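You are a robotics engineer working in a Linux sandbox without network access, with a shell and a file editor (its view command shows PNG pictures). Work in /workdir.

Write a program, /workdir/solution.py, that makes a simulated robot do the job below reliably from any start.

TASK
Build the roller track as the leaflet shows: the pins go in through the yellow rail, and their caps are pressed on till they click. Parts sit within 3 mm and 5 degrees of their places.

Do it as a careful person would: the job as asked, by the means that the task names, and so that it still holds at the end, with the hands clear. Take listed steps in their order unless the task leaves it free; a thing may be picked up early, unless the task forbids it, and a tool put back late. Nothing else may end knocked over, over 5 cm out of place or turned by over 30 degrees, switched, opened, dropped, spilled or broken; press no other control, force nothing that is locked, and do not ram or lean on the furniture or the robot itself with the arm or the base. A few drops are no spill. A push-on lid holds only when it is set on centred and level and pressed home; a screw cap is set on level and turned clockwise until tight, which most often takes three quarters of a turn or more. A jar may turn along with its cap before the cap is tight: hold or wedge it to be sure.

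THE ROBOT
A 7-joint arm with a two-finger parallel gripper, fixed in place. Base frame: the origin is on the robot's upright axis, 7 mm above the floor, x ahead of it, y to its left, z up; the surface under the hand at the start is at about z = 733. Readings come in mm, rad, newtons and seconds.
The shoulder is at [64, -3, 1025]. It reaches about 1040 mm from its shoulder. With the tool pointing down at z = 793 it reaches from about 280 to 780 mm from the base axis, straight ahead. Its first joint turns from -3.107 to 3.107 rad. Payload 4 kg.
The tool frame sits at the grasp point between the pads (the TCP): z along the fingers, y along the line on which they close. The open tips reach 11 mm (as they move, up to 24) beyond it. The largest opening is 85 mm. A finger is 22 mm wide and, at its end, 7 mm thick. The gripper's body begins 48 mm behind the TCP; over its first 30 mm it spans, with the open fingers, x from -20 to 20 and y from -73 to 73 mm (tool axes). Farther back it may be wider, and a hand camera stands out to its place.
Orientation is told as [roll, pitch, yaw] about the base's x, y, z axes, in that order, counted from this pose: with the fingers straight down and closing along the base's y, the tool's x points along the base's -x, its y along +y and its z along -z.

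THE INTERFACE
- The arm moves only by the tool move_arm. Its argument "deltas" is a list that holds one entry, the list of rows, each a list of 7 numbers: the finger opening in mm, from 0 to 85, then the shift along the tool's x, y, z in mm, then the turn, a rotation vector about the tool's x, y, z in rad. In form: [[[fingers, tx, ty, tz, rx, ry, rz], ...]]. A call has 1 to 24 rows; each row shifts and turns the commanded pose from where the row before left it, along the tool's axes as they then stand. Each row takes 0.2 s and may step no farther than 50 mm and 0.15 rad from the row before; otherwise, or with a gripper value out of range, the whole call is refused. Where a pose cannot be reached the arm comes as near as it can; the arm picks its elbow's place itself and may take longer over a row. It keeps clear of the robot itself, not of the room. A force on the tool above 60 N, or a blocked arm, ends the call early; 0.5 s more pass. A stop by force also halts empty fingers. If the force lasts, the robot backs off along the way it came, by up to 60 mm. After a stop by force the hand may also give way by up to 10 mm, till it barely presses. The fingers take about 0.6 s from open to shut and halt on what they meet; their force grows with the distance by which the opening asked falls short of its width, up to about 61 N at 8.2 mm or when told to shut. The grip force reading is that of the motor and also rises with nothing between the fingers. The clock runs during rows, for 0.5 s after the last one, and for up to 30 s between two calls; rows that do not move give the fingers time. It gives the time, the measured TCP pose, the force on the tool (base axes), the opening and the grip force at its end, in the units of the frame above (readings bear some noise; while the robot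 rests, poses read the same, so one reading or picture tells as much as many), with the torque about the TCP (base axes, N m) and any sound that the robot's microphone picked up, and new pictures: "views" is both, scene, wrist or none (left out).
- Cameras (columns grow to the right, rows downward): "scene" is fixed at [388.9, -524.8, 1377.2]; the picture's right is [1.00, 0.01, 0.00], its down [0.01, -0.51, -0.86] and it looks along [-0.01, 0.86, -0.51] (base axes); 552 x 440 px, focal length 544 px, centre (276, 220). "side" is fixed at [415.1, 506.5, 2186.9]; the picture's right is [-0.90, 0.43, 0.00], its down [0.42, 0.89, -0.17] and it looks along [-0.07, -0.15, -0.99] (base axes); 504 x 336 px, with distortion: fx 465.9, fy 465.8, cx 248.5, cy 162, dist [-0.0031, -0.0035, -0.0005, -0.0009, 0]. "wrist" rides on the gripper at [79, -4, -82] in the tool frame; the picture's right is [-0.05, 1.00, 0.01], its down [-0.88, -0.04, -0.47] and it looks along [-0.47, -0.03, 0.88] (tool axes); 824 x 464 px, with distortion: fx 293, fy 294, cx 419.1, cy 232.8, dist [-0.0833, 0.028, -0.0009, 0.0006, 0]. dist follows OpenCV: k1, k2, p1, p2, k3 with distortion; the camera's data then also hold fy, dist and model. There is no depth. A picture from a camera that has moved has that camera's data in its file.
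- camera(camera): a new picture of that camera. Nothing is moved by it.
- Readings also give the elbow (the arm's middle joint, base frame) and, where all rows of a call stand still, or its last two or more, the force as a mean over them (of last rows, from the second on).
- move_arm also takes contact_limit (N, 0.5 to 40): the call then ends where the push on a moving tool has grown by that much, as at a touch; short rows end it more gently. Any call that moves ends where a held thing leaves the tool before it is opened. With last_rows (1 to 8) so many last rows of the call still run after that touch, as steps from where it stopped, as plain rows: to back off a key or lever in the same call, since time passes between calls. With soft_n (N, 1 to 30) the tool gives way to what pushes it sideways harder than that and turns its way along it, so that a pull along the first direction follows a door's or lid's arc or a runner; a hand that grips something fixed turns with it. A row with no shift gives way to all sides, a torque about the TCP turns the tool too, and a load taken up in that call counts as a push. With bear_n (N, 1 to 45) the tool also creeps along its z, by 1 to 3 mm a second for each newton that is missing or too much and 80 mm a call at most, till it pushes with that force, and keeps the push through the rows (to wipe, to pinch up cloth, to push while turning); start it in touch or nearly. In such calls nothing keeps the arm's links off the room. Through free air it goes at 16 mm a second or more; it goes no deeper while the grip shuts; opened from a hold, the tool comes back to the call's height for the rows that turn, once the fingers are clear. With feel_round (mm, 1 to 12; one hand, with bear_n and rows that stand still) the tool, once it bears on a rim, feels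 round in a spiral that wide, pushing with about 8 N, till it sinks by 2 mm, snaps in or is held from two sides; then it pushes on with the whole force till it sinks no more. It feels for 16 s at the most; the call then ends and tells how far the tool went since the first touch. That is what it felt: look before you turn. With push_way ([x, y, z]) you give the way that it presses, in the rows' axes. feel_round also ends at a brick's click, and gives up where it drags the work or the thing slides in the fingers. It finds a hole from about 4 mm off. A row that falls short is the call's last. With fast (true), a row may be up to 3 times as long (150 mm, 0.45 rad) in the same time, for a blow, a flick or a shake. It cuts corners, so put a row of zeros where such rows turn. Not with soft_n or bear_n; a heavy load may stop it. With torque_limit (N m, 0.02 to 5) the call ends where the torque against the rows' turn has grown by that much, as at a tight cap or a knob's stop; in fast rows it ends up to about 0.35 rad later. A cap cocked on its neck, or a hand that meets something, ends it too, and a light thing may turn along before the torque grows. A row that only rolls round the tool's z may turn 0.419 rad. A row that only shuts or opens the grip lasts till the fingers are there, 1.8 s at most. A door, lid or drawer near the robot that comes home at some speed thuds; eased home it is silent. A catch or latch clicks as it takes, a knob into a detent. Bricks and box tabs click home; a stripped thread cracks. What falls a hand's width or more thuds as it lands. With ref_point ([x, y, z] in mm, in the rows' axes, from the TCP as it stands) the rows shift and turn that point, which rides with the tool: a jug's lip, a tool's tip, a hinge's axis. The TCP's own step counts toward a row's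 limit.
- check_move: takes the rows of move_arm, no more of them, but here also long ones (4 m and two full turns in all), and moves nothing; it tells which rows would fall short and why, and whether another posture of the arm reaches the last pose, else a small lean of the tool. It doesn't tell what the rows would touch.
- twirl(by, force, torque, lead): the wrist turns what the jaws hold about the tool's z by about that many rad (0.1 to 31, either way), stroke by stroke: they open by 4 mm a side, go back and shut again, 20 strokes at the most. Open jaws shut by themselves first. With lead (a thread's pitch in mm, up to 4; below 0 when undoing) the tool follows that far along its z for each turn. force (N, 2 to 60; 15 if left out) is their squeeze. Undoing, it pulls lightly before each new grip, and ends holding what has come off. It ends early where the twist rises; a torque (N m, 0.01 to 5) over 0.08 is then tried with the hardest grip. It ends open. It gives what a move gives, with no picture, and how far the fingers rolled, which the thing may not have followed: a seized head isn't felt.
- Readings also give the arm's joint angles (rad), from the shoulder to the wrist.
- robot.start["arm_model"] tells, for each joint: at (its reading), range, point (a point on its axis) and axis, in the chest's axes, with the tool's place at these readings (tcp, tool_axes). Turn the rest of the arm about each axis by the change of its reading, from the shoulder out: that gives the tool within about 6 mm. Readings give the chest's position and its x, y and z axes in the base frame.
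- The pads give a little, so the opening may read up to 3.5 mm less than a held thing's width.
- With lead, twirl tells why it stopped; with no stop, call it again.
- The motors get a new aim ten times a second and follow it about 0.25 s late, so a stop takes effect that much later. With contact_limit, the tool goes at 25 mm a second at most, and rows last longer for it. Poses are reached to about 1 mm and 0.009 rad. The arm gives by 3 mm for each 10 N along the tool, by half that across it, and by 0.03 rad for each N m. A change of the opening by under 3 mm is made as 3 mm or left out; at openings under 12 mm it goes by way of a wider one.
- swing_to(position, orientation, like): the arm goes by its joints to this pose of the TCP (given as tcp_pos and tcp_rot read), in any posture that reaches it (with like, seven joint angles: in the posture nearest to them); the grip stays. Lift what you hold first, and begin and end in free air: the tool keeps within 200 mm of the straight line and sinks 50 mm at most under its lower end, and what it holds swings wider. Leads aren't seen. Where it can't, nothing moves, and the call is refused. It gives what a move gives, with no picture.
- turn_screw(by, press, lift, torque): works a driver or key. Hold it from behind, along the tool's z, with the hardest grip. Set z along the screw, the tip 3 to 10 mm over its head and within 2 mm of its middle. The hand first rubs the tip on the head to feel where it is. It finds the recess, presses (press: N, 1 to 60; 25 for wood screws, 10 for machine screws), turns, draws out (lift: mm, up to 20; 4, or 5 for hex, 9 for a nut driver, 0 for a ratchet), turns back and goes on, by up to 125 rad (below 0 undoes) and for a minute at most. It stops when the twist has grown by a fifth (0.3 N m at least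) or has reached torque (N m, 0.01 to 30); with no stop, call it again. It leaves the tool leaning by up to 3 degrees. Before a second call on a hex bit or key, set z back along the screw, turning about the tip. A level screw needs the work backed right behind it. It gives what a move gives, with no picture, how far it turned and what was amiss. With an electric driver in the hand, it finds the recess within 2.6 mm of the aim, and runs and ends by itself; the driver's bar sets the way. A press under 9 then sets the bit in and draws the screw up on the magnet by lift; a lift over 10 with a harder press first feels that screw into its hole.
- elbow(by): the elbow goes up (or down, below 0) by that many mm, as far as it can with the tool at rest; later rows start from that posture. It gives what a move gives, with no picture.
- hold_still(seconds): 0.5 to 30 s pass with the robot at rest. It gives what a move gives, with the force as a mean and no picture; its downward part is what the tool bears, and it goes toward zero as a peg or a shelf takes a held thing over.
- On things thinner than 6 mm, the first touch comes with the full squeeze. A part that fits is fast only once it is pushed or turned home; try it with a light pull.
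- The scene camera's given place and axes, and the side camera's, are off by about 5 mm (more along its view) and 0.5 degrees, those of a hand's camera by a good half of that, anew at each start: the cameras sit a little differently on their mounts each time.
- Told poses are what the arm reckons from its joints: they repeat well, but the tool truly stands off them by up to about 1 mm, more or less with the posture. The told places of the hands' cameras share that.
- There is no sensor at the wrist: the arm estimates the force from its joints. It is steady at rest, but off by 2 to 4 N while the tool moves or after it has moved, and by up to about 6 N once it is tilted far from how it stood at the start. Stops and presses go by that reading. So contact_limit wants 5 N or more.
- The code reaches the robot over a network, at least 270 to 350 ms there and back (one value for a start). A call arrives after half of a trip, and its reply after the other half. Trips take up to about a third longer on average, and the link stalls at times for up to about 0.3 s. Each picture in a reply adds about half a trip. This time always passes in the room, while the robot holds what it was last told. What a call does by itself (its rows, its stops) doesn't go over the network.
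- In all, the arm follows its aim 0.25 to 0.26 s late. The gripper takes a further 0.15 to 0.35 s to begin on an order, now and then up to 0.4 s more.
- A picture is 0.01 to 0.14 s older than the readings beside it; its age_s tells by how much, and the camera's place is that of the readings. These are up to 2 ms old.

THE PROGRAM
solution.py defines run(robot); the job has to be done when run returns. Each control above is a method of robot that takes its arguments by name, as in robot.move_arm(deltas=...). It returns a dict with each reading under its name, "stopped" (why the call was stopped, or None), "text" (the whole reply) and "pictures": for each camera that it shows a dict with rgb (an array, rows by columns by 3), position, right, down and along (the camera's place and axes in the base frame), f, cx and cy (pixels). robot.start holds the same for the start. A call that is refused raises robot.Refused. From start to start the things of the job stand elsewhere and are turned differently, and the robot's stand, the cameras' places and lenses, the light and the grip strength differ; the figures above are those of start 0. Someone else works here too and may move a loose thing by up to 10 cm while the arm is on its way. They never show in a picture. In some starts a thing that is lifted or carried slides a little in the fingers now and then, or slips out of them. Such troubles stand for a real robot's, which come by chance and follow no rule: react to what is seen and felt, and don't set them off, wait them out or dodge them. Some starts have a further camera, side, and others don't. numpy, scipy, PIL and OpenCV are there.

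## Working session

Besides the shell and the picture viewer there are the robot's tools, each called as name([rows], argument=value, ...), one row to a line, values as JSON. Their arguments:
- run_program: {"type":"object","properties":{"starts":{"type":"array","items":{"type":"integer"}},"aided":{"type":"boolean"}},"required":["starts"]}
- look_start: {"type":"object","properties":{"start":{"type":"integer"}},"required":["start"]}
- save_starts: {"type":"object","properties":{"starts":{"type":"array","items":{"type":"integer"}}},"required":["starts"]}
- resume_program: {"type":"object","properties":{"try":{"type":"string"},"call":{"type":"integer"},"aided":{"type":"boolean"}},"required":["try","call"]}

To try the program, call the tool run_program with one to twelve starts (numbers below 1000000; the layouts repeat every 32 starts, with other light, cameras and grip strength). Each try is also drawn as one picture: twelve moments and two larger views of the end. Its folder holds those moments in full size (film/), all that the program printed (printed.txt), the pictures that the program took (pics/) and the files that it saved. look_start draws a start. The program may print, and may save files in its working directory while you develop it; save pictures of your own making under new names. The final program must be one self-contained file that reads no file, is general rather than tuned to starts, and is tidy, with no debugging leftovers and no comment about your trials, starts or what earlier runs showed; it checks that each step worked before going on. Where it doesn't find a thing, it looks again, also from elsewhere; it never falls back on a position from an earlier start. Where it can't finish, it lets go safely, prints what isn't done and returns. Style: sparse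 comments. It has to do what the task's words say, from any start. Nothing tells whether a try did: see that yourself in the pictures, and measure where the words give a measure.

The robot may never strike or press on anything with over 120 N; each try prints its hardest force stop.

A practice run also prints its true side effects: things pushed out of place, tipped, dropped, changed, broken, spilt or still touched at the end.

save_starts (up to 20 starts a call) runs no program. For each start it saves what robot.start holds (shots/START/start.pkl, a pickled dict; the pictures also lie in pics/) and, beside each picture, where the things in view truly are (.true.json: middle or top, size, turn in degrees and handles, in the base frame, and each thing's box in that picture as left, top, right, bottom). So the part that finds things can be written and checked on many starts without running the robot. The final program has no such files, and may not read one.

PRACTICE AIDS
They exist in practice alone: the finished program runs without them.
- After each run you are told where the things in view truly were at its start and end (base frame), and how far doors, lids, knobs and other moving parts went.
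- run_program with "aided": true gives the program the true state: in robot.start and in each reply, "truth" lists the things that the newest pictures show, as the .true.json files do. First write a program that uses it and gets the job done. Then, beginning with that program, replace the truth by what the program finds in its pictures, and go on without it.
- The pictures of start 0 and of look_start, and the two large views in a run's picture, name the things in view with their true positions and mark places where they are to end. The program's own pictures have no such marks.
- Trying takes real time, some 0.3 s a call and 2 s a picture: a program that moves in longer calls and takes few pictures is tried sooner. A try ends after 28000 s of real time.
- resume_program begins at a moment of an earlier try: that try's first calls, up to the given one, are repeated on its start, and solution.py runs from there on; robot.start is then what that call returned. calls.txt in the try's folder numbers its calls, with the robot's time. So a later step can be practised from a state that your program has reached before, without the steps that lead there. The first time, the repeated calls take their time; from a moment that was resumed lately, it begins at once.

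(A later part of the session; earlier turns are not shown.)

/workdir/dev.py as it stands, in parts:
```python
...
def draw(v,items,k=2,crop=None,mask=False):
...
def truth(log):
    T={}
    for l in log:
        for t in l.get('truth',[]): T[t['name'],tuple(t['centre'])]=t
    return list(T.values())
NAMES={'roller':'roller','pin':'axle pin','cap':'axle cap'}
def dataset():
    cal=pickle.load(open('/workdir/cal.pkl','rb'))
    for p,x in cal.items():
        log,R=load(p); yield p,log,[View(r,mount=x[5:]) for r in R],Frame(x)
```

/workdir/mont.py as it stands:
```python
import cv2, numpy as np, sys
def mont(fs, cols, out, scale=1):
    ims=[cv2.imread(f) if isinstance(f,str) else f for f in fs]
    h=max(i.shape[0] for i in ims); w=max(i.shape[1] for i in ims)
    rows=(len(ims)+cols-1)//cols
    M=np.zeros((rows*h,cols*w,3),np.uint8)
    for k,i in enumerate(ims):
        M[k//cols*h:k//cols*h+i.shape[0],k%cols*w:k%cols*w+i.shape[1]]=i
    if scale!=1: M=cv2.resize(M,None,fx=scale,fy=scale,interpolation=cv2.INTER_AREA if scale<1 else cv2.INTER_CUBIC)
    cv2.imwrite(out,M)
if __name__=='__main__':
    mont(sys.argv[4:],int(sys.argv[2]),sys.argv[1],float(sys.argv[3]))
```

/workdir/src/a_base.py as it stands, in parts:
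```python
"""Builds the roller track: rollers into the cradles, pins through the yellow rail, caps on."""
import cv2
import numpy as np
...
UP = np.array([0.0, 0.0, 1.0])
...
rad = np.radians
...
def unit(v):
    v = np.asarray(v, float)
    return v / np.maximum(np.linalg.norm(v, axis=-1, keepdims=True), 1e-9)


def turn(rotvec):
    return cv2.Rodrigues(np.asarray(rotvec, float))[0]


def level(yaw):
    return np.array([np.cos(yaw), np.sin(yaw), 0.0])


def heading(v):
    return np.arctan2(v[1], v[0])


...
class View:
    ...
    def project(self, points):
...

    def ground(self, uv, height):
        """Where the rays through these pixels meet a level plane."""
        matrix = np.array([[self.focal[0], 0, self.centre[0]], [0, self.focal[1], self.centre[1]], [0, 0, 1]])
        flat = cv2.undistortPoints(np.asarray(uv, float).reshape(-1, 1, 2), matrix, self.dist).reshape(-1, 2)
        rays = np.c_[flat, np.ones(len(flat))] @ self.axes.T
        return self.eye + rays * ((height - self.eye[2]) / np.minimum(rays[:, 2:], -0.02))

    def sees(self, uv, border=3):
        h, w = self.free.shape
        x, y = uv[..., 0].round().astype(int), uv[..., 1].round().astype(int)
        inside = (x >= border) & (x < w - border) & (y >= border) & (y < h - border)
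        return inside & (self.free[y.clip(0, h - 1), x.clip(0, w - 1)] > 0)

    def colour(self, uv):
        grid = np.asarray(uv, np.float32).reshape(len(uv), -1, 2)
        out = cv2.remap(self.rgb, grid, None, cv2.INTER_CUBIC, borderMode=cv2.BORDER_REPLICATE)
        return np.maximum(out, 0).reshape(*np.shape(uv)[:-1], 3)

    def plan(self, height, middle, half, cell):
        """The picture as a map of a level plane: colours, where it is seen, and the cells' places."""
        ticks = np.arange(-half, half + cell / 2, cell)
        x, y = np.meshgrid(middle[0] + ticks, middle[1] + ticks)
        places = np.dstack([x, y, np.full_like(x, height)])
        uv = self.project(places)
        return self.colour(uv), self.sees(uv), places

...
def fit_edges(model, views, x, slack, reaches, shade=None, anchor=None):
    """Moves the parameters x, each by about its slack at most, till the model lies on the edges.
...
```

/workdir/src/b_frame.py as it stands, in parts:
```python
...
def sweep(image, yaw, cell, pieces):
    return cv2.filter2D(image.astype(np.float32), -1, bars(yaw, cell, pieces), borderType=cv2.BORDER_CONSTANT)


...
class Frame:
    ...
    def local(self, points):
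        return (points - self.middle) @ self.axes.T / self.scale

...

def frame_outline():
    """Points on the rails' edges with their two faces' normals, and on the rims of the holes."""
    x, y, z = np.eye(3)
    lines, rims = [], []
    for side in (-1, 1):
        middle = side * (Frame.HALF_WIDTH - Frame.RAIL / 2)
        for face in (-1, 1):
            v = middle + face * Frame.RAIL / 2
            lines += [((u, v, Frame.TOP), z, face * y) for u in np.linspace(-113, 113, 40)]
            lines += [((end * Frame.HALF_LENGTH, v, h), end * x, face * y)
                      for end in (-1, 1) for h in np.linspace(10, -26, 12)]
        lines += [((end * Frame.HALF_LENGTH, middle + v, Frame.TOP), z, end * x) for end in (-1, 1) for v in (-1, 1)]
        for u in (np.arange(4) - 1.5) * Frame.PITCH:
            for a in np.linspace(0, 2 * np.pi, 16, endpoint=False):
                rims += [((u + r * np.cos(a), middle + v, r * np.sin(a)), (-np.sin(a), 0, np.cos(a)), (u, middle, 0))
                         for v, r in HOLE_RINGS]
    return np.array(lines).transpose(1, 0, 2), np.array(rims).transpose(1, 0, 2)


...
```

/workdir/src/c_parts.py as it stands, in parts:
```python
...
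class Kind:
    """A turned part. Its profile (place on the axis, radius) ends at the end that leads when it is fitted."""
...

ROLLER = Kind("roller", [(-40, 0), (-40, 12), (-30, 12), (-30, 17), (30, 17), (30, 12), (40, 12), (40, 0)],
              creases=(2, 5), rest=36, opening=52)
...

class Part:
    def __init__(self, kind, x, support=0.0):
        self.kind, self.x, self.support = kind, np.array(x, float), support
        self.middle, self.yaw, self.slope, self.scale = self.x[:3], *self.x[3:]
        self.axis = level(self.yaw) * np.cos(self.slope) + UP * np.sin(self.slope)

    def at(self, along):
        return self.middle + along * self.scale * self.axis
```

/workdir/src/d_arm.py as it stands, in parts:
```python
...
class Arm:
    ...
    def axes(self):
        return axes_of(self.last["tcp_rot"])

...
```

View /workdir/v/a.png

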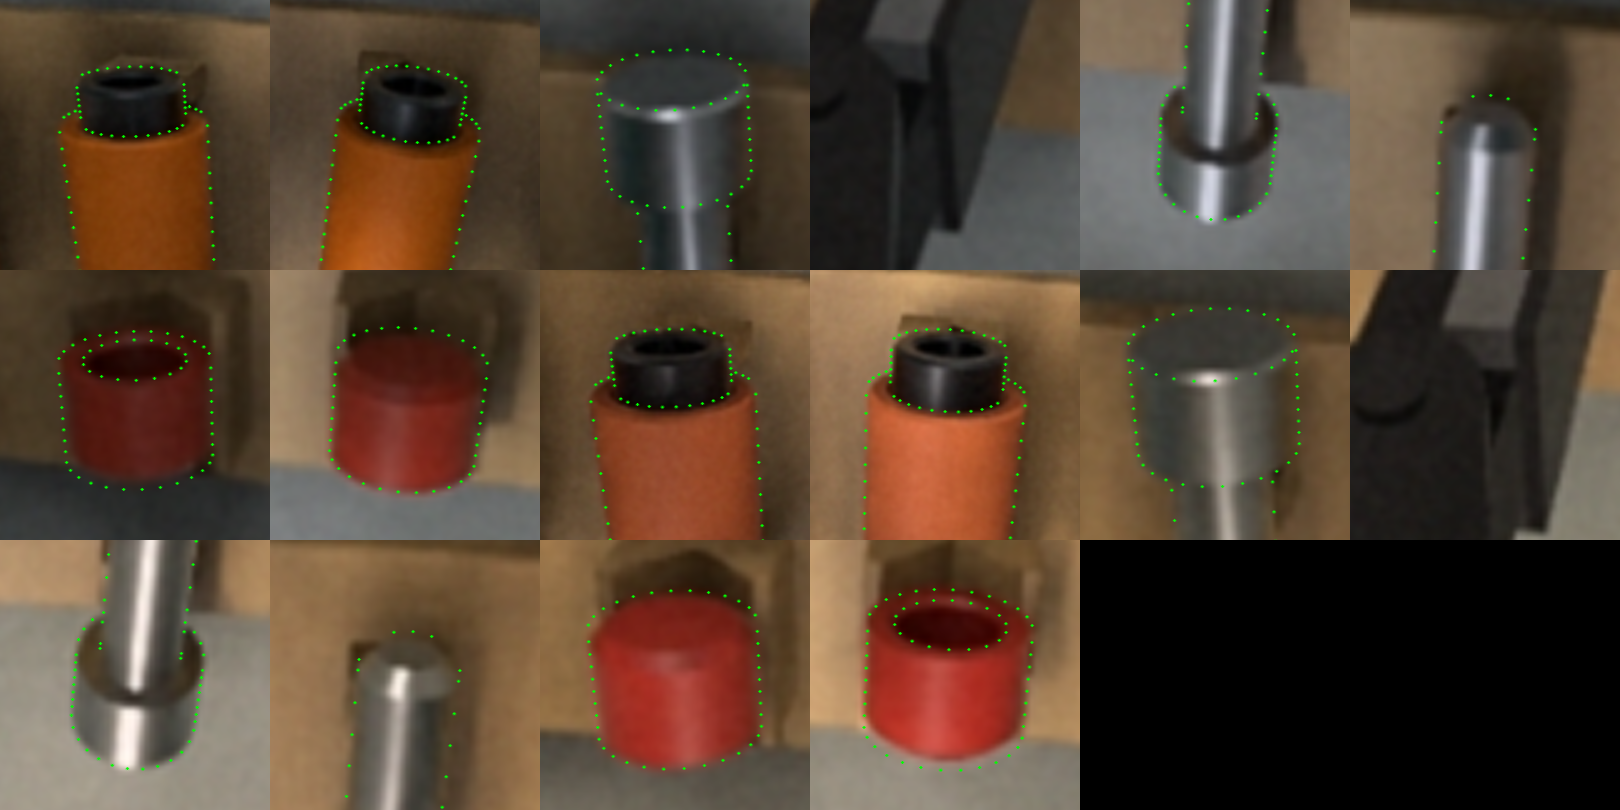

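```bash
cd /workdir && cat > t8.py <<'EOF'
from dev import *
import copy
PR={'roller':(lambda L,rh,B,R,c,c2:[(-L,0),(-L,rh-c2),(c2-L,rh),(-B,rh),(-B,R-c),(c-B,R),(B-c,R),(B,R-c),(B,rh),(L-c2,rh),(L,rh-c2),(L,0)],[40,12,29.5,17,1,.5],(3,8)),
'pin':(lambda L,R,H,r,c,tl,tr:[(-L,0),(-L,R-c),(c-L,R),(H-L,R),(H-L,r),(L-tl,r),(L,tr),(L,0)],[60,11,16,7,.7,4,4.5],()),
'cap':(lambda L,R,c,c2,rb:[(-L,0),(-L,R-c),(c-L,R),(L-c2,R),(L,R-c2),(L,rb),(-4,rb),(-4,0)],[8,11,1,.3,7.5],(5,))}
res={k:[] for k in PR}
for p,log,V,F in dataset():
    T=truth(log)
    for name,i0 in (('roller',13),('pin',17),('cap',21)):
        f,d0,cr=PR[name]; K=Kind(name,f(*d0),cr,0,0); p0=K.profile
        ri=[np.argmin(np.hypot(*(p0-q).T)) for q in K.rings[:2].T]; si=[np.argmin(np.abs(p0[:,1]-r)) for r in K.sides[1]]
        def model(x,v,full):
            pr=np.array(f(*x[6:])); K.rings[:2]=pr[ri].T; K.sides[1]=pr[si,1]
            K.solids=[(s0, s1, r) for (s0, r), (s1, r1) in zip(pr, pr[1:]) if r == r1 and s1 > s0]
            return K.model(x[:6],v,full)
        P=np.array([t['centre'] for t in T if t['name']==NAMES[name]]); P=P[np.argsort(P@F.along)]
        yaw=heading(P[-1]-P[0]); vs=V[i0:i0+4]
        for j in (0,1):
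            r=[fit_edges(model,vs,np.r_[P[j],yaw+d,0,F.scale,d0],[3,3,3,.1,.03,0]+[0]*len(d0),[6,4,3,2,2,1.5]) for d in (np.pi/2,-np.pi/2)]
            x,s,n=max(r,key=lambda a:a[1])
            x,s,n=fit_edges(model,vs,x,[3,3,3,.1,.03,0]+[.7]*len(d0),[3,2,2,2,1.5])
            res[name].append(np.r_[x[6:],s,x[:3]-P[j]])
for k,r in res.items(): print(k,np.median(r,0),'\n   ',np.std(r,0))
print({t['name']:t['size'] for t in T},F.scale)
EOF
python3 t8.py
```

```text
roller [39.8  11.79 29.88 16.91  0.92  0.86  0.7   0.04  0.25 -0.1 ] 
    [0.18 0.15 0.27 0.08 0.46 0.25 0.07 0.44 0.44 0.89]
pin [59.95 10.84 16.13  6.98  0.62  3.94  4.43  0.76  0.01  0.16 -0.02] 
    [0.14 0.11 0.13 0.14 0.23 0.09 0.13 0.16 0.62 0.63 0.83]
cap [ 8.03 10.87  1.54  0.37  7.9   0.75  0.06  0.42 -0.05] 
    [0.12 0.12 0.29 0.22 0.24 0.08 0.62 0.43 0.52]
{'roller': [32.0, 32.0, 76.0], 'axle pin': [21.0, 21.0, 114.0], 'axle cap': [21.0, 21.0, 15.0], 'pin board': [115.0, 191.0, 23.0], 'cap board': [41.0, 177.0, 27.0], 'roller board': [95.0, 220.0, 27.0], 'leaflet': [401.0, 184.0, 253.0]} 0.956354838196479
```

```bash
cd /workdir && python3 - <<'EOF'
s=open('src/c_parts.py').read()
a=s.index('ROLLER = Kind'); b=s.index('class Part')
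s=s[:a]+'''ROLLER = Kind("roller", [(-40, 0), (-40, 11), (-39, 12), (-30, 12), (-30, 16), (-29, 17), (29, 17), (30, 16),
                         (30, 12), (39, 12), (40, 11), (40, 0)], creases=(3, 8), rest=36, opening=52)
PIN = Kind("pin", [(-60, 0), (-60, 10.3), (-59.3, 11), (-44, 11), (-44, 7), (56, 7), (60, 4.5), (60, 0)],
           creases=(), rest=29, opening=36)
CAP = Kind("cap", [(-8, 0), (-8, 9.5), (-6.5, 11), (7.6, 11), (8, 10.6), (8, 7.9), (-4, 7.9), (-4, 0)],
           creases=(5,), rest=35, opening=36)


'''+s[b:]+'''

def redness(rgb):
    return (rgb[..., 0] - rgb[..., 1]) / (rgb[..., 0] + rgb[..., 1] + 15)


def cap_scores(rgb, cell):
    red = redness(rgb)
    beside = [sweep(red, yaw, cell, [(20, 0, 6, 14, 1)]) for yaw in rad(np.arange(0, 360, 45))]
    yield 0.0, sweep(red, 0, cell, [(0, 0, 13, 13, 1)]) - np.sort(beside, axis=0)[-2]


def roller_scores(rgb, cell):
    red, light = redness(rgb), np.log(rgb[..., 0] + 20)
    for yaw in rad(np.arange(0, 180, 10)):
        body = sweep(red, yaw, cell, [(0, 0, 52, 26, 1)] + [(0, v, 52, 7, -0.3) for v in (-25, 25)]
                     + [(u, 0, 7, 26, -0.2) for u in (-38, 38)])
        hubs = sweep(light, yaw, cell, [(0, 0, 44, 16, 1)] + [(u, 0, 8, 16, -0.5) for u in (-34, 34)])
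        yield yaw, body * np.clip(2 * hubs, 0, 1)


def pin_scores(rgb, cell):
    """Bright steel shows as grey stripes that run along the pin and end with it."""
    light = cv2.GaussianBlur(np.log(rgb[..., 2] + 20), (0, 0), 1.2 / cell)
    dy, dx = np.gradient(light, cell)
    grey = np.clip(2 - 5 * np.ptp(rgb, axis=2) / (rgb.max(2) + 10), 0, 1)
    for yaw in rad(np.arange(0, 180, 5)):
        slope = sweep(dy * np.cos(yaw) - dx * np.sin(yaw), yaw, cell, [(0, 0, 24, 2, 1)])
        rising, falling = (sweep(np.maximum(sign * slope, 0), yaw, cell, [(0, -3 * sign, 2, 8, 1)]) for sign in (1, -1))
        stripe = np.sqrt(np.maximum(np.minimum(rising, falling), 0)) * grey
        yield yaw, sweep(stripe, yaw, cell, [(0, 0, 105, 5, 1)] + [(u, 0, 20, 5, -0.35) for u in (-72, 72)])


SCORES = {ROLLER: roller_scores, PIN: pin_scores, CAP: cap_scores}


def spot(kind, view, frame, near=None):
    """Guesses (score, middle, heading) for parts of this kind, best first."""
    height, cell = frame.table + kind.rest * frame.scale, 2.0
    above = view.eye[2] - height
    rgb, seen, places = view.plan(height, view.eye if near is None else near, 1.3 * above + 60 if near is None else 130, cell)
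    best, best_yaw = np.zeros(seen.shape), np.zeros(seen.shape)
    for yaw, score in SCORES[kind](rgb, cell):
        best_yaw[score > best] = yaw
        best = np.maximum(best, score)
    best *= ndimage.binary_erosion(seen, iterations=3) & (np.linalg.norm(places - view.eye, axis=2) < 1.7 * above)
    peaks = np.argwhere((best == ndimage.maximum_filter(best, 13)) & (best > 0.04))
    return sorted(((best[i, j], places[i, j], best_yaw[i, j]) for i, j in peaks), key=lambda guess: -guess[0])
'''
open('src/c_parts.py','w').write(s)
EOF
cat > t9.py <<'EOF'
from dev import *
for p,log,V,F in dataset():
    T=truth(log); t0=time.time()
    for kind in (ROLLER,PIN,CAP):
        P=np.array([t['centre'] for t in T if t['name']==NAMES[kind.name]])
        best=np.zeros(len(P)); false=[]
        for i in (0,1,2,10,11,12):
            for s,m,y in spot(kind,V[i],F):
                d=(P-m); al=np.abs(d@level(y)); ac=np.abs(d@level(y+np.pi/2)); j=np.argmin(al*.3+ac)
                if ac[j]<10 and al[j]<15: best[j]=max(best[j],s)
                elif not(kind is PIN and ac[j]<10 and al[j]<60): false.append((round(s,2),i,*F.local(m)[:2].round()))
        print(p[-2:],kind.name,best,'F',np.array(sorted(false)[::-1][:3]).tolist(),len(false))
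EOF
time python3 t9.py
```

```text
34 roller [0.3  0.26 0.27 0.31] F [[0.2, 0.0, 43.0, 147.0], [0.19, 10.0, 141.0, 134.0], [0.19, 0.0, 167.0, 134.0]] 138
34 pin [0.22 0.21 0.23 0.26] F [[0.17, 11.0, -108.0, 17.0], [0.17, 11.0, -115.0, 37.0], [0.13, 11.0, 358.0, -13.0]] 212
34 cap [0.39 0.36 0.39 0.37] F [[0.36, 10.0, 380.0, -12.0], [0.35, 10.0, 383.0, -45.0], [0.35, 10.0, 378.0, 21.0]] 99
41 roller [0.28 0.26 0.26 0.29] F [[0.24, 2.0, 40.0, -230.0], [0.16, 0.0, 116.0, 162.0], [0.14, 11.0, 341.0, -224.0]] 75
41 pin [0.21 0.24 0.26 0.26] F [[0.16, 12.0, -118.0, -19.0], [0.15, 0.0, 268.0, 152.0], [0.13, 11.0, 356.0, -166.0]] 302
41 cap [0.4  0.4  0.39 0.38] F [[0.34, 11.0, 392.0, -178.0], [0.34, 11.0, 392.0, -214.0], [0.34, 10.0, 388.0, -131.0]] 81
47 roller [0.29 0.26 0.26 0.31] F [[0.21, 10.0, -145.0, 224.0], [0.2, 0.0, -135.0, 239.0], [0.19, 10.0, -108.0, 185.0]] 88
47 pin [0.21 0.23 0.23 0.23] F [[0.15, 11.0, 235.0, -56.0], [0.15, 2.0, 227.0, -126.0], [0.13, 2.0, 263.0, 186.0]] 287
47 cap [0.45 0.48 0.46 0.43] F [[0.34, 2.0, 422.0, 107.0], [0.26, 10.0, 223.0, -111.0], [0.26, 2.0, 243.0, -47.0]] 89
50 roller [0.26 0.23 0.23 0.28] F [[0.24, 10.0, 182.0, 231.0], [0.23, 10.0, 155.0, 224.0], [0.23, 0.0, 181.0, 239.0]] 74
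50 pin [0.2  0.26 0.24 0.24] F [[0.16, 1.0, -102.0, 312.0], [0.15, 12.0, 340.0, -186.0], [0.15, 12.0, 338.0, -154.0]] 210
50 cap [0.36 0.34 0.35 0.42] F [[0.35, 11.0, 362.0, -259.0], [0.34, 11.0, 367.0, -188.0], [0.33, 11.0, 371.0, -153.0]] 60
51 roller [0.28 0.26 0.27 0.29] F [[0.19, 10.0, 141.0, 188.0], [0.19, 0.0, 103.0, 212.0], [0.14, 10.0, 85.0, 225.0]] 58
51 pin [0.21 0.23 0.25 0.25] F [[0.14, 12.0, 327.0, -205.0], [0.14, 10.0, 234.0, 45.0], [0.13, 12.0, 330.0, -235.0]] 296
51 cap [0.37 0.36 0.35 0.34] F [[0.36, 10.0, 404.0, 51.0], [0.32, 2.0, 411.0, -47.0], [0.28, 12.0, 364.0, -244.0]] 81
54 roller [0.24 0.22 0.22 0.25] F [[0.2, 2.0, 217.0, -59.0], [0.17, 11.0, 214.0, -50.0], [0.17, 10.0, 247.0, 94.0]] 97
54 pin [0.2  0.22 0.24 0.25] F [[0.14, 11.0, 222.0, -46.0], [0.14, 10.0, 199.0, 247.0], [0.14, 2.0, 187.0, 202.0]] 273
54 cap [0.39 0.38 0.35 0.35] F [[0.37, 2.0, 328.0, 139.0], [0.34, 1.0, 335.0, 96.0], [0.28, 11.0, -2.0, 155.0]] 79
56 roller [0.31 0.27 0.28 0.33] F [[0.16, 10.0, 43.0, 248.0], [0.15, 12.0, 232.0, -144.0], [0.15, 10.0, 275.0, -9.0]] 130
56 pin [0.24 0.22 0.23 0.21] F [[0.15, 12.0, 224.0, -155.0], [0.13, 0.0, -62.0, 3.0], [0.12, 12.0, 265.0, -103.0]] 255
56 cap [0.4  0.36 0.36 0.36] F [[0.31, 10.0, 245.0, -133.0], [0.28, 11.0, 229.0, -217.0], [0.28, 10.0, 275.0, -134.0]] 136
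58 roller [0.25 0.22 0.22 0.27] F [[0.22, 0.0, -82.0, 163.0], [0.17, 10.0, -122.0, 161.0], [0.17, 2.0, -161.0, 143.0]] 146
58 pin [0.23 0.22 0.23 0.25] F [[0.13, 12.0, 242.0, -221.0], [0.13, 12.0, 241.0, -161.0], [0.13, 12.0, 241.0, -192.0]] 305
58 cap [0.37 0.44 0.45 0.43] F [[0.35, 2.0, 294.0, -47.0], [0.34, 10.0, 297.0, 44.0], [0.25, 2.0, 261.0, -158.0]] 98
60 roller [0.25 0.22 0.22 0.25] F [[0.16, 10.0, -73.0, 186.0], [0.15, 0.0, -123.0, 199.0], [0.15, 0.0, -126.0, 176.0]] 55
60 pin [0.22 0.24 0.27 0.27] F [[0.15, 2.0, 154.0, 236.0], [0.15, 1.0, 154.0, 246.0], [0.14, 12.0, -118.0, -23.0]] 300
60 cap [0.43 0.46 0.43 0.43] F [[0.31, 1.0, 315.0, 182.0], [0.3, 2.0, 321.0, 230.0], [0.27, 0.0, 318.0, 142.0]] 77
62 roller [0.29 0.25 0.25 0.29] F [[0.18, 10.0, 70.0, 235.0], [0.15, 10.0, 27.0, 216.0], [0.14, 10.0, 316.0, 118.0]] 73
62 pin [0.21 0.23 0.25 0.26] F [[0.16, 2.0, 201.0, 188.0], [0.16, 0.0, 196.0, 221.0], [0.15, 2.0, 371.0, -79.0]] 242
62 cap [0.42 0.42 0.41 0.4 ] F [[0.35, 1.0, 384.0, 122.0], [0.29, 10.0, 414.0, -76.0], [0.29, 10.0, 393.0, -15.0]] 69
real	1m8.446s
user	1m8.185s
sys	0m0.447s
```

```bash
cd /workdir && python3 - <<'EOF'
s=open('src/a_base.py').read()
a=s.index('    def ground('); b=s.index('    def sees(')
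s=s[:a]+'''    def rays(self, uv):
        matrix = np.array([[self.focal[0], 0, self.centre[0]], [0, self.focal[1], self.centre[1]], [0, 0, 1]])
        flat = cv2.undistortPoints(np.asarray(uv, float).reshape(-1, 1, 2), matrix, self.dist).reshape(-1, 2)
        return unit(np.c_[flat, np.ones(len(flat))] @ self.axes.T)

'''+s[b:]
open('src/a_base.py','w').write(s)
EOF
cat > src/c_tall.py <<'EOF'


# ---------------------------------------------------------------- the leaflet

def triangulate(views):
    """Places of the marks that two of the views have in common."""
    sift = cv2.SIFT_create(900)
    marks = [sift.detectAndCompute(view.rgb.mean(2).astype(np.uint8), view.free) for view in views]
    marks = [(view, view.rays([k.pt for k in keys]), codes) for view, (keys, codes) in zip(views, marks) if len(keys) > 1]
    points = [np.zeros((0, 3))]
    for (a, rays_a, codes_a), (b, rays_b, codes_b) in combinations(marks, 2):
        pairs = [(m.queryIdx, m.trainIdx) for m, n in cv2.BFMatcher().knnMatch(codes_a, codes_b, 2)
                 if m.distance < 0.85 * n.distance]
        if pairs:
            p, q, base = rays_a[np.array(pairs)[:, 0]], rays_b[np.array(pairs)[:, 1]], b.eye - a.eye
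            normal = np.cross(p, q)
            spread = (normal ** 2).sum(1) + 1e-9
            depth = (np.cross(base, q) * normal).sum(1) / spread
            points.append((a.eye + p * depth[:, None])[(spread > 0.03) & (depth > 60) & (np.abs(unit(normal) @ base) < 1.5)])
    return np.vstack(points)
EOF
sed -i 's/^import cv2$/from itertools import combinations\n\nimport cv2/' src/a_base.py
cat > t10.py <<'EOF'
from dev import *
for p,log,V,F in dataset():
    T=[t for t in truth(log) if t['name']=='leaflet'][0]; t0=time.time()
    P=triangulate(V[:13]); n0=len(P)
    P=P[(P[:,2]>F.table+15)&(np.linalg.norm(P-F.middle,axis=1)<600)]
    tall=P[P[:,2]>F.table+65]
    rng=np.random.default_rng(0); tri=tall[rng.integers(len(tall),size=(400,3))]
    N=unit(np.cross(tri[:,1]-tri[:,0],tri[:,2]-tri[:,0])); ok=np.linalg.norm(N,axis=1)>.5; N=N[ok];tri=tri[ok]
    k=(np.abs(tall@N.T-(N*tri[:,0]).sum(1))<3).sum(0).argmax()
    on=P[np.abs((P-tri[k,0])@N[k])<3]; c=on.mean(0); n=np.linalg.svd(on-c,full_matrices=False)[2][2]; n*=np.sign(n[2])
    side=unit(np.cross(UP,n)); w=(on-T['centre'])@side
    foot=c+np.cross(n,side)*(F.table-c[2])/np.cross(n,side)[2]
    print(p[-2:],n0,len(tall),len(on),'lean',np.degrees(np.arcsin(n[2])).round(1),'yaw',np.degrees(heading(side)).round(1),T['yaw'],'w',np.percentile(w,[0,1,99,100]).round(),T['size'],'h',(on[:,2].min()-F.table).round(),(on[:,2].max()-F.table).round(),'foot-centre',((foot-T['centre'])@level(heading(n))).round(),round(time.time()-t0,1))
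EOF
python3 t10.py
```

```text
34 1032 478 675 lean 29.9 yaw -129.5 -130.0 w [-185. -143.  192.  196.] [418.0, 192.0, 264.0] h 15.0 155.0 foot-centre 100.0 0.8
41 1278 524 903 lean 30.1 yaw -50.9 -51.0 w [-204. -192.  162.  195.] [431.0, 198.0, 272.0] h 15.0 193.0 foot-centre 103.0 0.7
47 1088 544 821 lean 29.9 yaw -62.3 -62.0 w [-208. -181.  182.  185.] [402.0, 185.0, 254.0] h 15.0 177.0 foot-centre 96.0 0.6
50 1401 161 1011 lean 30.1 yaw -52.9 -53.0 w [-206. -205.  160.  198.] [436.0, 200.0, 275.0] h 15.0 113.0 foot-centre 104.0 0.6
51 1796 380 1243 lean 30.0 yaw -45.5 -45.0 w [-202. -184.  181.  188.] [395.0, 181.0, 249.0] h 15.0 172.0 foot-centre 95.0 0.6
54 988 411 674 lean 29.8 yaw -49.3 -49.0 w [-196. -190.  183.  190.] [408.0, 187.0, 258.0] h 16.0 185.0 foot-centre 97.0 0.7
56 1378 367 930 lean 30.6 yaw -57.9 -58.0 w [-198. -194.  186.  196.] [419.0, 192.0, 265.0] h 15.0 159.0 foot-centre 100.0 0.7
58 2333 492 1692 lean 30.1 yaw -42.8 -43.0 w [-185. -179.  178.  188.] [395.0, 181.0, 250.0] h 15.0 179.0 foot-centre 94.0 0.8
60 814 350 494 lean 30.0 yaw -17.8 -18.0 w [-190. -183.  186.  202.] [401.0, 184.0, 253.0] h 15.0 190.0 foot-centre 94.0 0.7
62 1121 379 805 lean 29.7 yaw -21.2 -21.0 w [-190. -182.  184.  188.] [401.0, 184.0, 253.0] h 15.0 148.0 foot-centre 95.0 0.7
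```

```bash
cd /workdir && cat >> src/c_tall.py <<'EOF'


class Leaflet:
    """The leaning sheet and the room behind it, found as a plane of print that rises over the table."""

    def __init__(self, views, frame):
        points = triangulate(views)
        points = points[(points[:, 2] > frame.table + 15) & (np.linalg.norm(points - frame.middle, axis=1) < 650)]
        tall = points[points[:, 2] > frame.table + 65]
        self.normals, self.limits = np.array([UP]), np.array([frame.table - 100])
        if len(tall) < 20:
            return
        a, b, c = tall[np.random.default_rng(0).integers(len(tall), size=(3, 400))]
        normals = unit(np.cross(b - a, c - a))
        votes = (np.abs(tall @ normals.T - (normals * a).sum(1)) < 3).sum(0) * (np.hypot(*normals[:, :2].T) > 0.5)
        if votes.max() < 15:
            return
        sheet = points[np.abs((points - a[votes.argmax()]) @ normals[votes.argmax()]) < 3]
        front = np.linalg.eigh(np.cov(sheet.T))[1][:, 0]
        front *= np.sign((frame.middle - sheet.mean(0)) @ front)
        side = unit(np.cross(UP, front))
        left, right = np.percentile(sheet @ side, [0.3, 99.7])
        self.normals = np.array([front, side, -side, UP])
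        self.limits = np.array([np.mean(sheet @ front), right + 30, 30 - left, frame.table + 300])

    def distance(self, points):
        return (points @ self.normals.T - self.limits).max(-1)

    def hides(self, point, eye):
        return self.distance(np.linspace(point, eye, 30)).min() < 4
EOF
python3 - <<'EOF'
s=open('src/b_frame.py').read()
s=s.replace('''

def frame_outline''','''
    def hides(self, points, eye):
        """Which points lie behind a rail."""
        points, eye = self.local(points), self.local(eye)
        hidden = np.zeros(len(points), bool)
        for v in np.outer([-1, 1], [self.HALF_WIDTH, self.HALF_WIDTH - self.RAIL]).ravel():
            share = (v - points[:, 1:2]) / (eye[1] - points[:, 1:2] + 1e-9)
            u, _, z = (points + share * (eye - points)).T
            hidden |= (np.abs(share[:, 0] - 0.5) < 0.5) & (np.abs(u) < self.HALF_LENGTH) & (z < self.TOP + 1)
        return hidden

    def distance(self, points):
        return (np.abs(self.local(points) + [0, 0, 40]) - [self.HALF_LENGTH, self.HALF_WIDTH, 57]).max(-1) * self.scale


def frame_outline''',1)
open('src/b_frame.py','w').write(s)
s=open('src/c_parts.py').read()
s=s.replace('''

def redness''','''
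    def flipped(self):
        return Part.lying(self.kind, self.middle, -self.axis, self.scale, self.support)

    @staticmethod
    def lying(kind, middle, axis, scale, support=0.0):
        return Part(kind, [*middle, heading(axis), np.arcsin(np.clip(axis[2], -1, 1)), scale], support)

    def fitted(self, views, frame, slack=(4, 4, 4, 0.15, 0.03), reaches=(8, 6, 4, 3, 2, 2)):
        def model(x, view, full):
            if not full:
                return self.kind.model(x, view, False)
            points, tangents, shown = self.kind.model(x, view, True)
            return points, tangents, shown & ~frame.hides(points, view.eye)

        x, support, count = fit_edges(model, views, self.x, [*slack, 0], reaches)
        return Part(self.kind, x, support * min(1, count / 25))

    def distance(self, points):
        along = (points - self.middle) @ self.axis
        out = np.linalg.norm(points - self.middle - along[:, None] * self.axis, axis=1)
        return np.min([np.maximum(out - r, np.maximum(s0 - along, along - s1))
                       for s0, s1, r in self.scale * np.array(self.kind.solids)], axis=0)


def mouth_forward(cap, view):
    """The cap with its axis toward its mouth, which shows as a dark disc in the end that the view sees."""
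    if (view.eye - cap.middle) @ cap.axis < 0:
        cap = cap.flipped()
    side = level(cap.yaw + np.pi / 2)
    ring = np.array([turn(a * cap.axis) @ side for a in np.linspace(0, 2 * np.pi, 16, endpoint=False)]) * cap.scale
    inner, rim = (np.median(view.colour(view.project(cap.at(CAP.half) + r * ring)).sum(1)) for r in (3, 9.4))
    cap.ratio = inner / rim
    return cap if inner < 0.8 * rim else cap.flipped()


def redness''',1)
s+='''

def identify(kind, guess, view, frame):
    """The part that best explains a guess: on its rest or on the table, lying any way or standing."""
    _, middle, yaw = guess
    ways = {ROLLER: [(yaw, 0)], PIN: [(yaw, 0), (yaw + np.pi, 0)],
            CAP: [(a, 0) for a in rad(np.arange(0, 180, 30))] + [(0, np.pi / 2), (0, -np.pi / 2)]}[kind]
    tries = []
    for height in (kind.rest, kind.radius):
        place = view.eye + (middle - view.eye) * (frame.table + height * frame.scale - view.eye[2]) / (middle - view.eye)[2]
        tries += [Part(kind, [*place, *way, frame.scale]).fitted([view], frame, (6, 6, 5, 0.25, 0.02), (12, 9, 6, 4, 3, 2))
                  for way in ways]
    return max(tries, key=lambda part: part.support)
'''
open('src/c_parts.py','w').write(s)
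EOF
cat > t11.py <<'EOF'
from dev import *
S={k:([],[]) for k in NAMES}; RAT=[]
for p,log,V,F in dataset():
    T=truth(log); LF=Leaflet(V[:13],F)
    for kind,idx in ((ROLLER,(13,14,15,16,22)),(PIN,(17,18,19,20,5)),(CAP,(21,22,23,24,14))):
        P=np.array([t['centre'] for t in T if t['name']==NAMES[kind.name]])
        for i in idx:
            v=V[i]; near=P[np.argmin(np.linalg.norm(P-v.tcp,axis=1))] if i!=idx[-1] else v.tcp
            for g in spot(kind,v,F,near)[:8]:
                if g[0]<.11 or LF.hides(g[1],v.eye): continue
                q=identify(kind,g,v,F)
                if not v.sees(v.project(np.array([q.at(e*kind.half) for e in(-1,0,1)]))).all(): continue
                j=np.argmin(np.linalg.norm(P-g[1],axis=1)); e=q.middle-P[j]
                if np.linalg.norm((P[j]-g[1])[:2])<20:
                    S[kind.name][0].append((g[0],q.support,np.linalg.norm(e),np.linalg.norm((P[j]-g[1])[:2])))
                    if np.linalg.norm(e)>7: print(p[-2:],kind.name,i,round(g[0],2),round(q.support,2),e,(g[1]-P[j]),round(q.slope,1))
                    if kind is CAP and abs(unit(v.eye-q.middle)@q.axis)>.35:
                        q=q if (v.eye-q.middle)@q.axis>0 else q.flipped(); mouth_forward(q,v); RAT.append(q.ratio)
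                else: S[kind.name][1].append((g[0],q.support,np.linalg.norm(e)))
for k,(t,f) in S.items():
    print(k,len(t),np.percentile(t,[0,5,50,95],axis=0).T.round(2).tolist()); 
    if f: print('  false',len(f),np.array(sorted(f,key=lambda a:-a[1])[:6]).round(2).tolist())
print(np.sort(RAT))
EOF
time python3 t11.py
```

```text
34 pin 17 0.21 0.72 [  0.88   1.2  -11.42] [-2.   -2.    0.44] -0.0
34 pin 17 0.15 0.53 [ -6.6  -12.07   1.2 ] [ -3.   -11.     0.44] 0.0
41 roller 16 0.25 0.6 [ 10.25  -3.52 -10.64] [ 7.   -5.   -0.59] -0.0
41 pin 17 0.19 0.67 [  3.01   2.96 -17.51] [ 0.   -2.   -0.29] -0.0
41 cap 21 0.33 0.76 [  4.71   7.26 -21.15] [2.   4.   1.45] -0.0
41 cap 22 0.34 0.66 [ -1.86  13.01 -19.67] [ 2.   -3.    1.45] 0.0
47 roller 16 0.25 0.49 [ 13.48  -0.01 -15.54] [ 6.   -2.    0.23] 0.0
47 pin 17 0.22 0.44 [-4.09 -1.95 -5.62] [-1.   -3.    0.51] 0.0
47 pin 19 0.17 0.34 [ -4.25  -6.15 -16.71] [-3.    1.    0.51] 0.0
47 pin 20 0.21 0.46 [ 3.72 -4.74 -4.8 ] [  4.   -10.     0.51] 0.0
50 roller 13 0.15 0.29 [-9.39 11.61  1.51] [-7.   12.   -0.57] -0.0
50 roller 16 0.26 0.64 [ 4.9   0.79 -5.05] [ 6.   -2.   -0.57] 0.0
50 pin 19 0.19 0.36 [ 14.24   3.27 -16.82] [ 8.    0.   -0.42] -0.0
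50 cap 21 0.25 0.57 [  0.81   4.58 -22.82] [0.   6.   0.45] -0.0
50 cap 23 0.17 0.53 [ -0.2   -3.57 -24.2 ] [ 5.   -3.    0.45] -0.0
50 cap 23 0.15 0.36 [  5.24  12.62 -24.53] [4.   4.   0.45] 1.6
51 pin 19 0.25 0.53 [  8.98  -6.18 -11.93] [ 3.   -7.    0.49] -0.0
51 pin 19 0.22 0.55 [ 3.74 -5.24 -9.14] [ 1.   -3.    0.49] -0.0
54 pin 17 0.21 0.42 [-2.77 -5.72 -3.67] [ 0.   -2.    0.79] 0.0
54 pin 17 0.12 0.55 [10.12 -6.38  1.2 ] [10.   -3.    0.79] 0.0
54 cap 21 0.32 0.7 [  3.42   3.32 -25.35] [2.   4.   1.75] 0.0
54 cap 21 0.31 0.51 [  3.91  13.07 -18.35] [-4.   -7.    1.75] 0.0
54 cap 23 0.34 0.58 [ -3.51  -1.58 -26.06] [1.   5.   1.75] -0.0
54 cap 23 0.31 0.72 [ -1.04   4.96 -26.51] [0.   4.   1.75] 0.0
54 cap 23 0.29 0.49 [-4.84 -7.48 -0.77] [-3.   -6.    1.75] -0.0
56 roller 15 0.28 0.38 [  4.25  -4.81 -20.42] [ 4.   -2.   -0.34] -0.0
56 pin 17 0.18 0.62 [11.69 -8.64 -0.26] [12.   -7.    0.12] 0.0
56 pin 19 0.26 0.43 [-5.88  1.56  5.34] [-7.    1.    7.12] 0.0
56 pin 19 0.17 0.52 [ 13.68 -10.44  -0.43] [10.   -7.    0.12] -0.0
56 cap 21 0.33 0.76 [  0.56   5.91 -18.54] [ 0.    4.   -1.27] 0.0
60 roller 22 0.22 0.7 [-6.67  4.41 -4.25] [-12.3    2.8    0.04] -0.0
60 pin 17 0.17 0.52 [ 12.78 -10.99   0.17] [ 14.   -10.     0.37] -0.0
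60 pin 17 0.17 0.61 [ 9.97 -8.33  0.3 ] [12.   -8.    0.37] -0.0
60 pin 17 0.17 0.61 [ 9.99 -8.29  0.26] [10.   -6.    0.37] -0.0
60 pin 17 0.17 0.61 [ 5.78 -4.45  0.62] [ 8.   -4.    0.37] -0.0
60 pin 18 0.16 0.55 [ 10.59 -10.6    0.96] [ 12.   -10.     0.37] 0.0
60 pin 18 0.16 0.52 [ 5.11 -5.36  1.19] [10.   -8.    0.37] -0.0
60 pin 19 0.16 0.55 [10.46 -8.61 -0.84] [ 12.   -10.     0.37] 0.0
60 pin 19 0.16 0.61 [ 22.19   1.7  -18.9 ] [10.   -8.    0.37] 0.0
60 pin 19 0.16 0.61 [ 6.55 -5.16 -0.4 ] [ 8.   -6.    0.37] 0.0
60 cap 24 0.37 0.7 [ 13.15   1.22 -15.06] [-6.    1.   -0.91] 0.0
62 pin 18 0.22 0.54 [-2.61  7.98 -3.74] [-4.    4.   -1.43] 0.0
62 cap 21 0.33 0.47 [ -0.41   8.59 -25.69] [-3.   -8.    0.31] 0.0
62 cap 23 0.38 0.62 [  1.11  -2.42 -26.95] [2.   4.   0.31] -0.0
62 cap 23 0.35 0.76 [  2.2    3.85 -24.93] [0.   4.   0.31] 0.0
62 cap 23 0.32 0.63 [  4.36  11.47 -23.29] [-1.   -4.    0.31] -0.0
roller 92 [[0.15, 0.21, 0.26, 0.31], [0.29, 0.5, 0.75, 0.85], [0.36, 0.62, 1.11, 7.97], [0.0, 1.41, 5.24, 8.94]]
  false 27 [[0.12, 0.4, 505.97], [0.19, 0.32, 359.55], [0.22, 0.31, 150.92], [0.12, 0.29, 139.51], [0.15, 0.29, 479.98], [0.12, 0.28, 111.82]]
pin 100 [[0.12, 0.16, 0.21, 0.25], [0.34, 0.39, 0.67, 0.9], [0.45, 1.01, 4.31, 16.87], [0.0, 1.0, 4.47, 12.86]]
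  false 19 [[0.14, 0.64, 16.65], [0.17, 0.55, 416.14], [0.14, 0.48, 35.1], [0.12, 0.47, 298.35], [0.12, 0.46, 27.33], [0.12, 0.46, 24.47]]
cap 151 [[0.15, 0.29, 0.34, 0.4], [0.36, 0.57, 0.83, 0.96], [0.19, 0.67, 1.91, 24.89], [0.0, 2.0, 4.12, 6.2]]
  false 26 [[0.13, 0.66, 172.34], [0.22, 0.63, 161.56], [0.13, 0.61, 164.22], [0.15, 0.6, 93.88], [0.17, 0.54, 240.33], [0.23, 0.51, 122.07]]
[0.22 0.33 0.36 0.4  0.4  0.4  0.42 0.42 0.46 0.47 0.48 0.48 0.49 0.49 0.5  0.5  0.5  0.53 0.58 0.6  0.6  0.6  0.6  0.61 0.62 0.66 0.69 0.7  0.73 0.73 0.74 0.74 0.74 0.77 0.78 0.79 0.79 0.8  0.81
 0.84 0.86 0.87 0.88 0.89 0.9  0.91 0.91 0.91 0.92 0.93 0.93 0.94 0.95 0.96 0.96 0.96 0.97 0.98 0.98 0.98 0.98 0.98 0.98 0.99 1.   1.   1.02 1.03 1.03 1.03 1.05 1.05 1.07 1.09 1.14 1.17]
real	0m45.556s
user	0m47.909s
sys	0m0.628s
```

```bash
cd /workdir && python3 - <<'EOF'
s=open('src/c_parts.py').read()
s=s.replace("def fitted(self, views, frame, slack=(4, 4, 4, 0.15, 0.03), reaches=(8, 6, 4, 3, 2, 2)):","def fitted(self, views, frame, slack=(4, 4, 4, 0.15, 0.03), reaches=(8, 6, 4)):")
s=s.replace('''        x, support, count = fit_edges(model, views, self.x, [*slack, 0], reaches)
''','''        rough = fit_edges(model, views, self.x, [*slack, 0], reaches, SHADES[self.kind])[0]
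        x, support, count = fit_edges(model, views, rough, [*slack, 0], (3, 2.5, 2, 2), anchor=self.x)
''')
s=s.replace('''SCORES = {''','''SHADES = {ROLLER: lambda rgb: rgb[..., 0] - 0.6 * rgb[..., 1], PIN: None, CAP: lambda rgb: 200 * redness(rgb)}
SCORES = {''')
a=s.index('def identify')
s=s[:a]+'''def identify(kind, guess, views, frame):
    """The part that best explains a guess from the first view: on its rest or off it, lying or standing."""
    _, middle, yaw = guess
    ways = {ROLLER: [(yaw, 0)], PIN: [(yaw, 0), (yaw + np.pi, 0)],
            CAP: [(a, 0) for a in rad([0, 45, 90, 135])] + [(0, np.pi / 2), (0, -np.pi / 2)]}[kind]
    ray = middle - views[0].eye
    places = [middle + ray * (height - kind.rest) * frame.scale / ray[2] for height in np.linspace(kind.rest, kind.radius, 3)]
    return max((Part(kind, [*place, *way, frame.scale]).fitted(views, frame, (6, 6, 5, 0.3, 0.03), (12, 9, 7, 5, 4))
                for place in places for way in ways), key=lambda part: part.support)
'''
open('src/c_parts.py','w').write(s)
EOF
cat > t11.py <<'EOF'
from dev import *
S={k:([],[]) for k in NAMES}; RAT=[]; ims=[]
for p,log,V,F in dataset():
    T=truth(log); LF=Leaflet(V[:13],F)
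    for kind,idx in ((ROLLER,(13,15,21)),(PIN,(17,19,4)),(CAP,(21,23,13))):
        if kind.name not in sys.argv[1:]: continue
        P=np.array([t['centre'] for t in T if t['name']==NAMES[kind.name]])
        for i in idx:
            v=V[i+1]; vs=[v,V[i]]; near=P[np.argmin(np.linalg.norm(P-v.tcp,axis=1))] if i!=idx[-1] else v.tcp
            got=[]
            for g in spot(kind,v,F,near)[:8]:
                if g[0]<.11 or LF.hides(g[1],v.eye) or any(q.distance(g[1][None])[0]<4 for q in got): continue
                q=identify(kind,g,vs,F); got.append(q)
                if not v.sees(v.project(np.array([q.at(e*kind.half) for e in(-1,0,1)]))).all(): continue
                j=np.argmin(np.linalg.norm(P-g[1],axis=1)); e=q.middle-P[j]
                if np.linalg.norm((P[j]-g[1])[:2])<20:
                    S[kind.name][0].append((g[0],q.support,np.linalg.norm(e),np.linalg.norm((P[j]-g[1])[:2])))
                    if np.linalg.norm(e)>4 or q.support<.45: 
                        print(p[-2:],kind.name,i,round(g[0],2),round(q.support,2),e,(g[1]-P[j]),round(q.slope,1))
                        ims+=[draw(w,[(kind.model,q.x)],1.5 if kind is PIN else 3,(w.project(q.middle),)+((120,70) if kind is PIN else (60,35))) for w in vs]
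                    if kind is CAP and abs(unit(v.eye-q.middle)@q.axis)>.35:
                        q=q if (v.eye-q.middle)@q.axis>0 else q.flipped(); mouth_forward(q,v); RAT.append(q.ratio)
                else: S[kind.name][1].append((g[0],q.support,np.linalg.norm(e)))
for k,(t,f) in S.items():
    if t: print(k,len(t),np.percentile(t,[0,5,50,95],axis=0).T.round(2).tolist()); 
    if f: print('  false',len(f),np.array(sorted(f,key=lambda a:-a[1])[:6]).round(2).tolist())
print(np.sort(RAT))
if ims: mont(ims[:16],8,'v/a.png')
EOF
time python3 t11.py roller pin cap
```

```text
34 cap 21 0.34 0.66 [ 3.3  -1.94 -4.41] [-2.   3.  -1.9] 0.0
34 cap 21 0.33 0.75 [ 2.04 -0.86 -3.9 ] [-2.   0.  -1.9] 0.0
41 roller 13 0.28 0.45 [-3.88  6.5  -9.47] [-4.    6.   -0.59] -0.0
41 pin 19 0.21 0.53 [ 2.77 -0.72 -4.95] [ 4.   -8.   -0.29] -0.0
47 roller 13 0.3 0.45 [-5.41  3.71 -6.67] [-8.    4.    0.23] -0.0
47 roller 13 0.25 0.43 [-1.38  7.58 -5.39] [-4.    6.    0.23] -0.0
47 roller 15 0.26 0.48 [ 3.52 -2.56 -5.29] [ 6.   -4.    0.23] 0.0
47 pin 17 0.23 0.37 [-15.21  12.73 -19.72] [-4.    0.    0.51] 0.0
47 pin 19 0.21 0.42 [ 11.51 -15.98 -14.44] [  4.   -10.     0.51] 0.0
47 cap 21 0.37 0.73 [ 1.06  2.91 -3.92] [-2.   -3.    1.27] -0.0
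50 roller 13 0.27 0.37 [ -9.81   5.9  -13.8 ] [-6.    6.   -0.57] -0.0
50 roller 13 0.21 0.41 [ -1.61  19.12 -16.9 ] [-5.    6.   -0.57] 0.0
50 roller 15 0.23 0.37 [  9.01  -8.14 -15.58] [ 6.   -6.   -0.57] -0.0
50 cap 21 0.34 0.72 [-1.15  4.24 -5.47] [-1.    5.    0.45] -0.0
51 pin 17 0.23 0.36 [-3.39 -0.9  -0.66] [-2.    0.    0.49] 0.0
51 pin 19 0.22 0.41 [-3.05 -1.32  1.6 ] [ 2.   -8.    0.49] 0.0
54 roller 13 0.23 0.41 [-5.46  3.37 -7.22] [-6.    4.    0.74] 0.0
54 roller 15 0.21 0.44 [ 4.99 -3.5  -7.42] [ 6.   -4.    0.74] 0.0
54 pin 19 0.2 0.4 [-1.91 -2.46  0.67] [ 2.   -4.    0.79] 0.0
56 roller 13 0.33 0.36 [-4.12  6.42 -8.75] [-4.    8.   -0.34] -0.0
56 roller 13 0.26 0.38 [ 1.39 10.12 -9.11] [-3.    8.   -0.34] 0.0
56 roller 15 0.28 0.46 [ 3.82 -6.94 -8.54] [ 4.   -8.   -0.34] 0.0
56 pin 17 0.13 0.38 [  8.76  -4.86 -11.45] [ 13.   -15.     7.12] -0.0
58 roller 13 0.25 0.4 [-3.87  6.28 -9.68] [-2.    8.   -0.21] 0.0
58 roller 15 0.23 0.47 [ 4.82 -5.94 -8.74] [ 4.   -8.   -0.21] 0.0
60 roller 13 0.25 0.47 [-8.09  0.94 -8.88] [-8.    2.    0.04] 0.0
60 roller 15 0.22 0.39 [ 6.36 -0.2  -9.1 ] [6.   2.   0.04] -0.0
60 pin 17 0.16 0.56 [12.21 -6.18 -3.35] [ 12.   -10.     0.37] 0.0
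62 roller 13 0.28 0.43 [-2.83  0.47 -4.14] [-6.    2.   -0.74] -0.0
62 roller 15 0.24 0.42 [ 5.3  -1.3  -7.58] [ 8.    0.   -0.74] 0.0
62 pin 17 0.22 0.44 [-1.33  5.85 -2.28] [-4.    4.   -1.43] -0.0
62 pin 19 0.22 0.62 [ 1.63 -1.43 -5.13] [ 2.   -6.   -0.43] 0.0
roller 46 [[0.21, 0.21, 0.26, 0.32], [0.36, 0.37, 0.67, 0.82], [0.53, 0.79, 1.43, 16.87], [4.47, 5.1, 7.21, 8.94]]
  false 20 [[0.12, 0.38, 499.64], [0.22, 0.27, 151.76], [0.19, 0.26, 362.17], [0.15, 0.25, 140.02], [0.25, 0.25, 125.48], [0.21, 0.24, 324.19]]
pin 22 [[0.13, 0.15, 0.21, 0.23], [0.36, 0.37, 0.55, 0.83], [0.46, 0.84, 3.09, 23.96], [2.0, 2.0, 5.66, 15.38]]
  false 13 [[0.17, 0.57, 420.28], [0.13, 0.55, 333.27], [0.12, 0.5, 22.24], [0.11, 0.49, 263.37], [0.13, 0.44, 232.9], [0.11, 0.42, 350.43]]
cap 78 [[0.24, 0.29, 0.35, 0.41], [0.56, 0.67, 0.81, 0.93], [0.4, 0.45, 1.27, 3.91], [0.0, 2.0, 4.18, 6.01]]
  false 17 [[0.13, 0.62, 172.16], [0.12, 0.57, 128.23], [0.22, 0.53, 130.22], [0.12, 0.48, 114.69], [0.19, 0.46, 346.7], [0.11, 0.45, 103.48]]
[0.34 0.37 0.39 0.39 0.42 0.43 0.45 0.46 0.47 0.48 0.49 0.49 0.49 0.5  0.5  0.52 0.55 0.56 0.56 0.56 0.57 0.58 0.61 0.62 0.65 0.66 0.67 0.69 0.7  0.72 0.74 0.75 0.76 0.76 0.78 0.81 0.81 0.81 0.84
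 0.85 0.87 0.89 0.89 0.89 0.91 0.91 0.91 0.92 0.92 0.94 0.96 0.96 0.97 0.97 0.97 0.97 0.97 0.98 0.99 0.99 0.99 0.99 1.   1.01 1.01 1.02 1.02 1.04 1.05 1.05 1.08 1.13]
real	1m4.377s
user	1m6.647s
sys	0m0.796s
```

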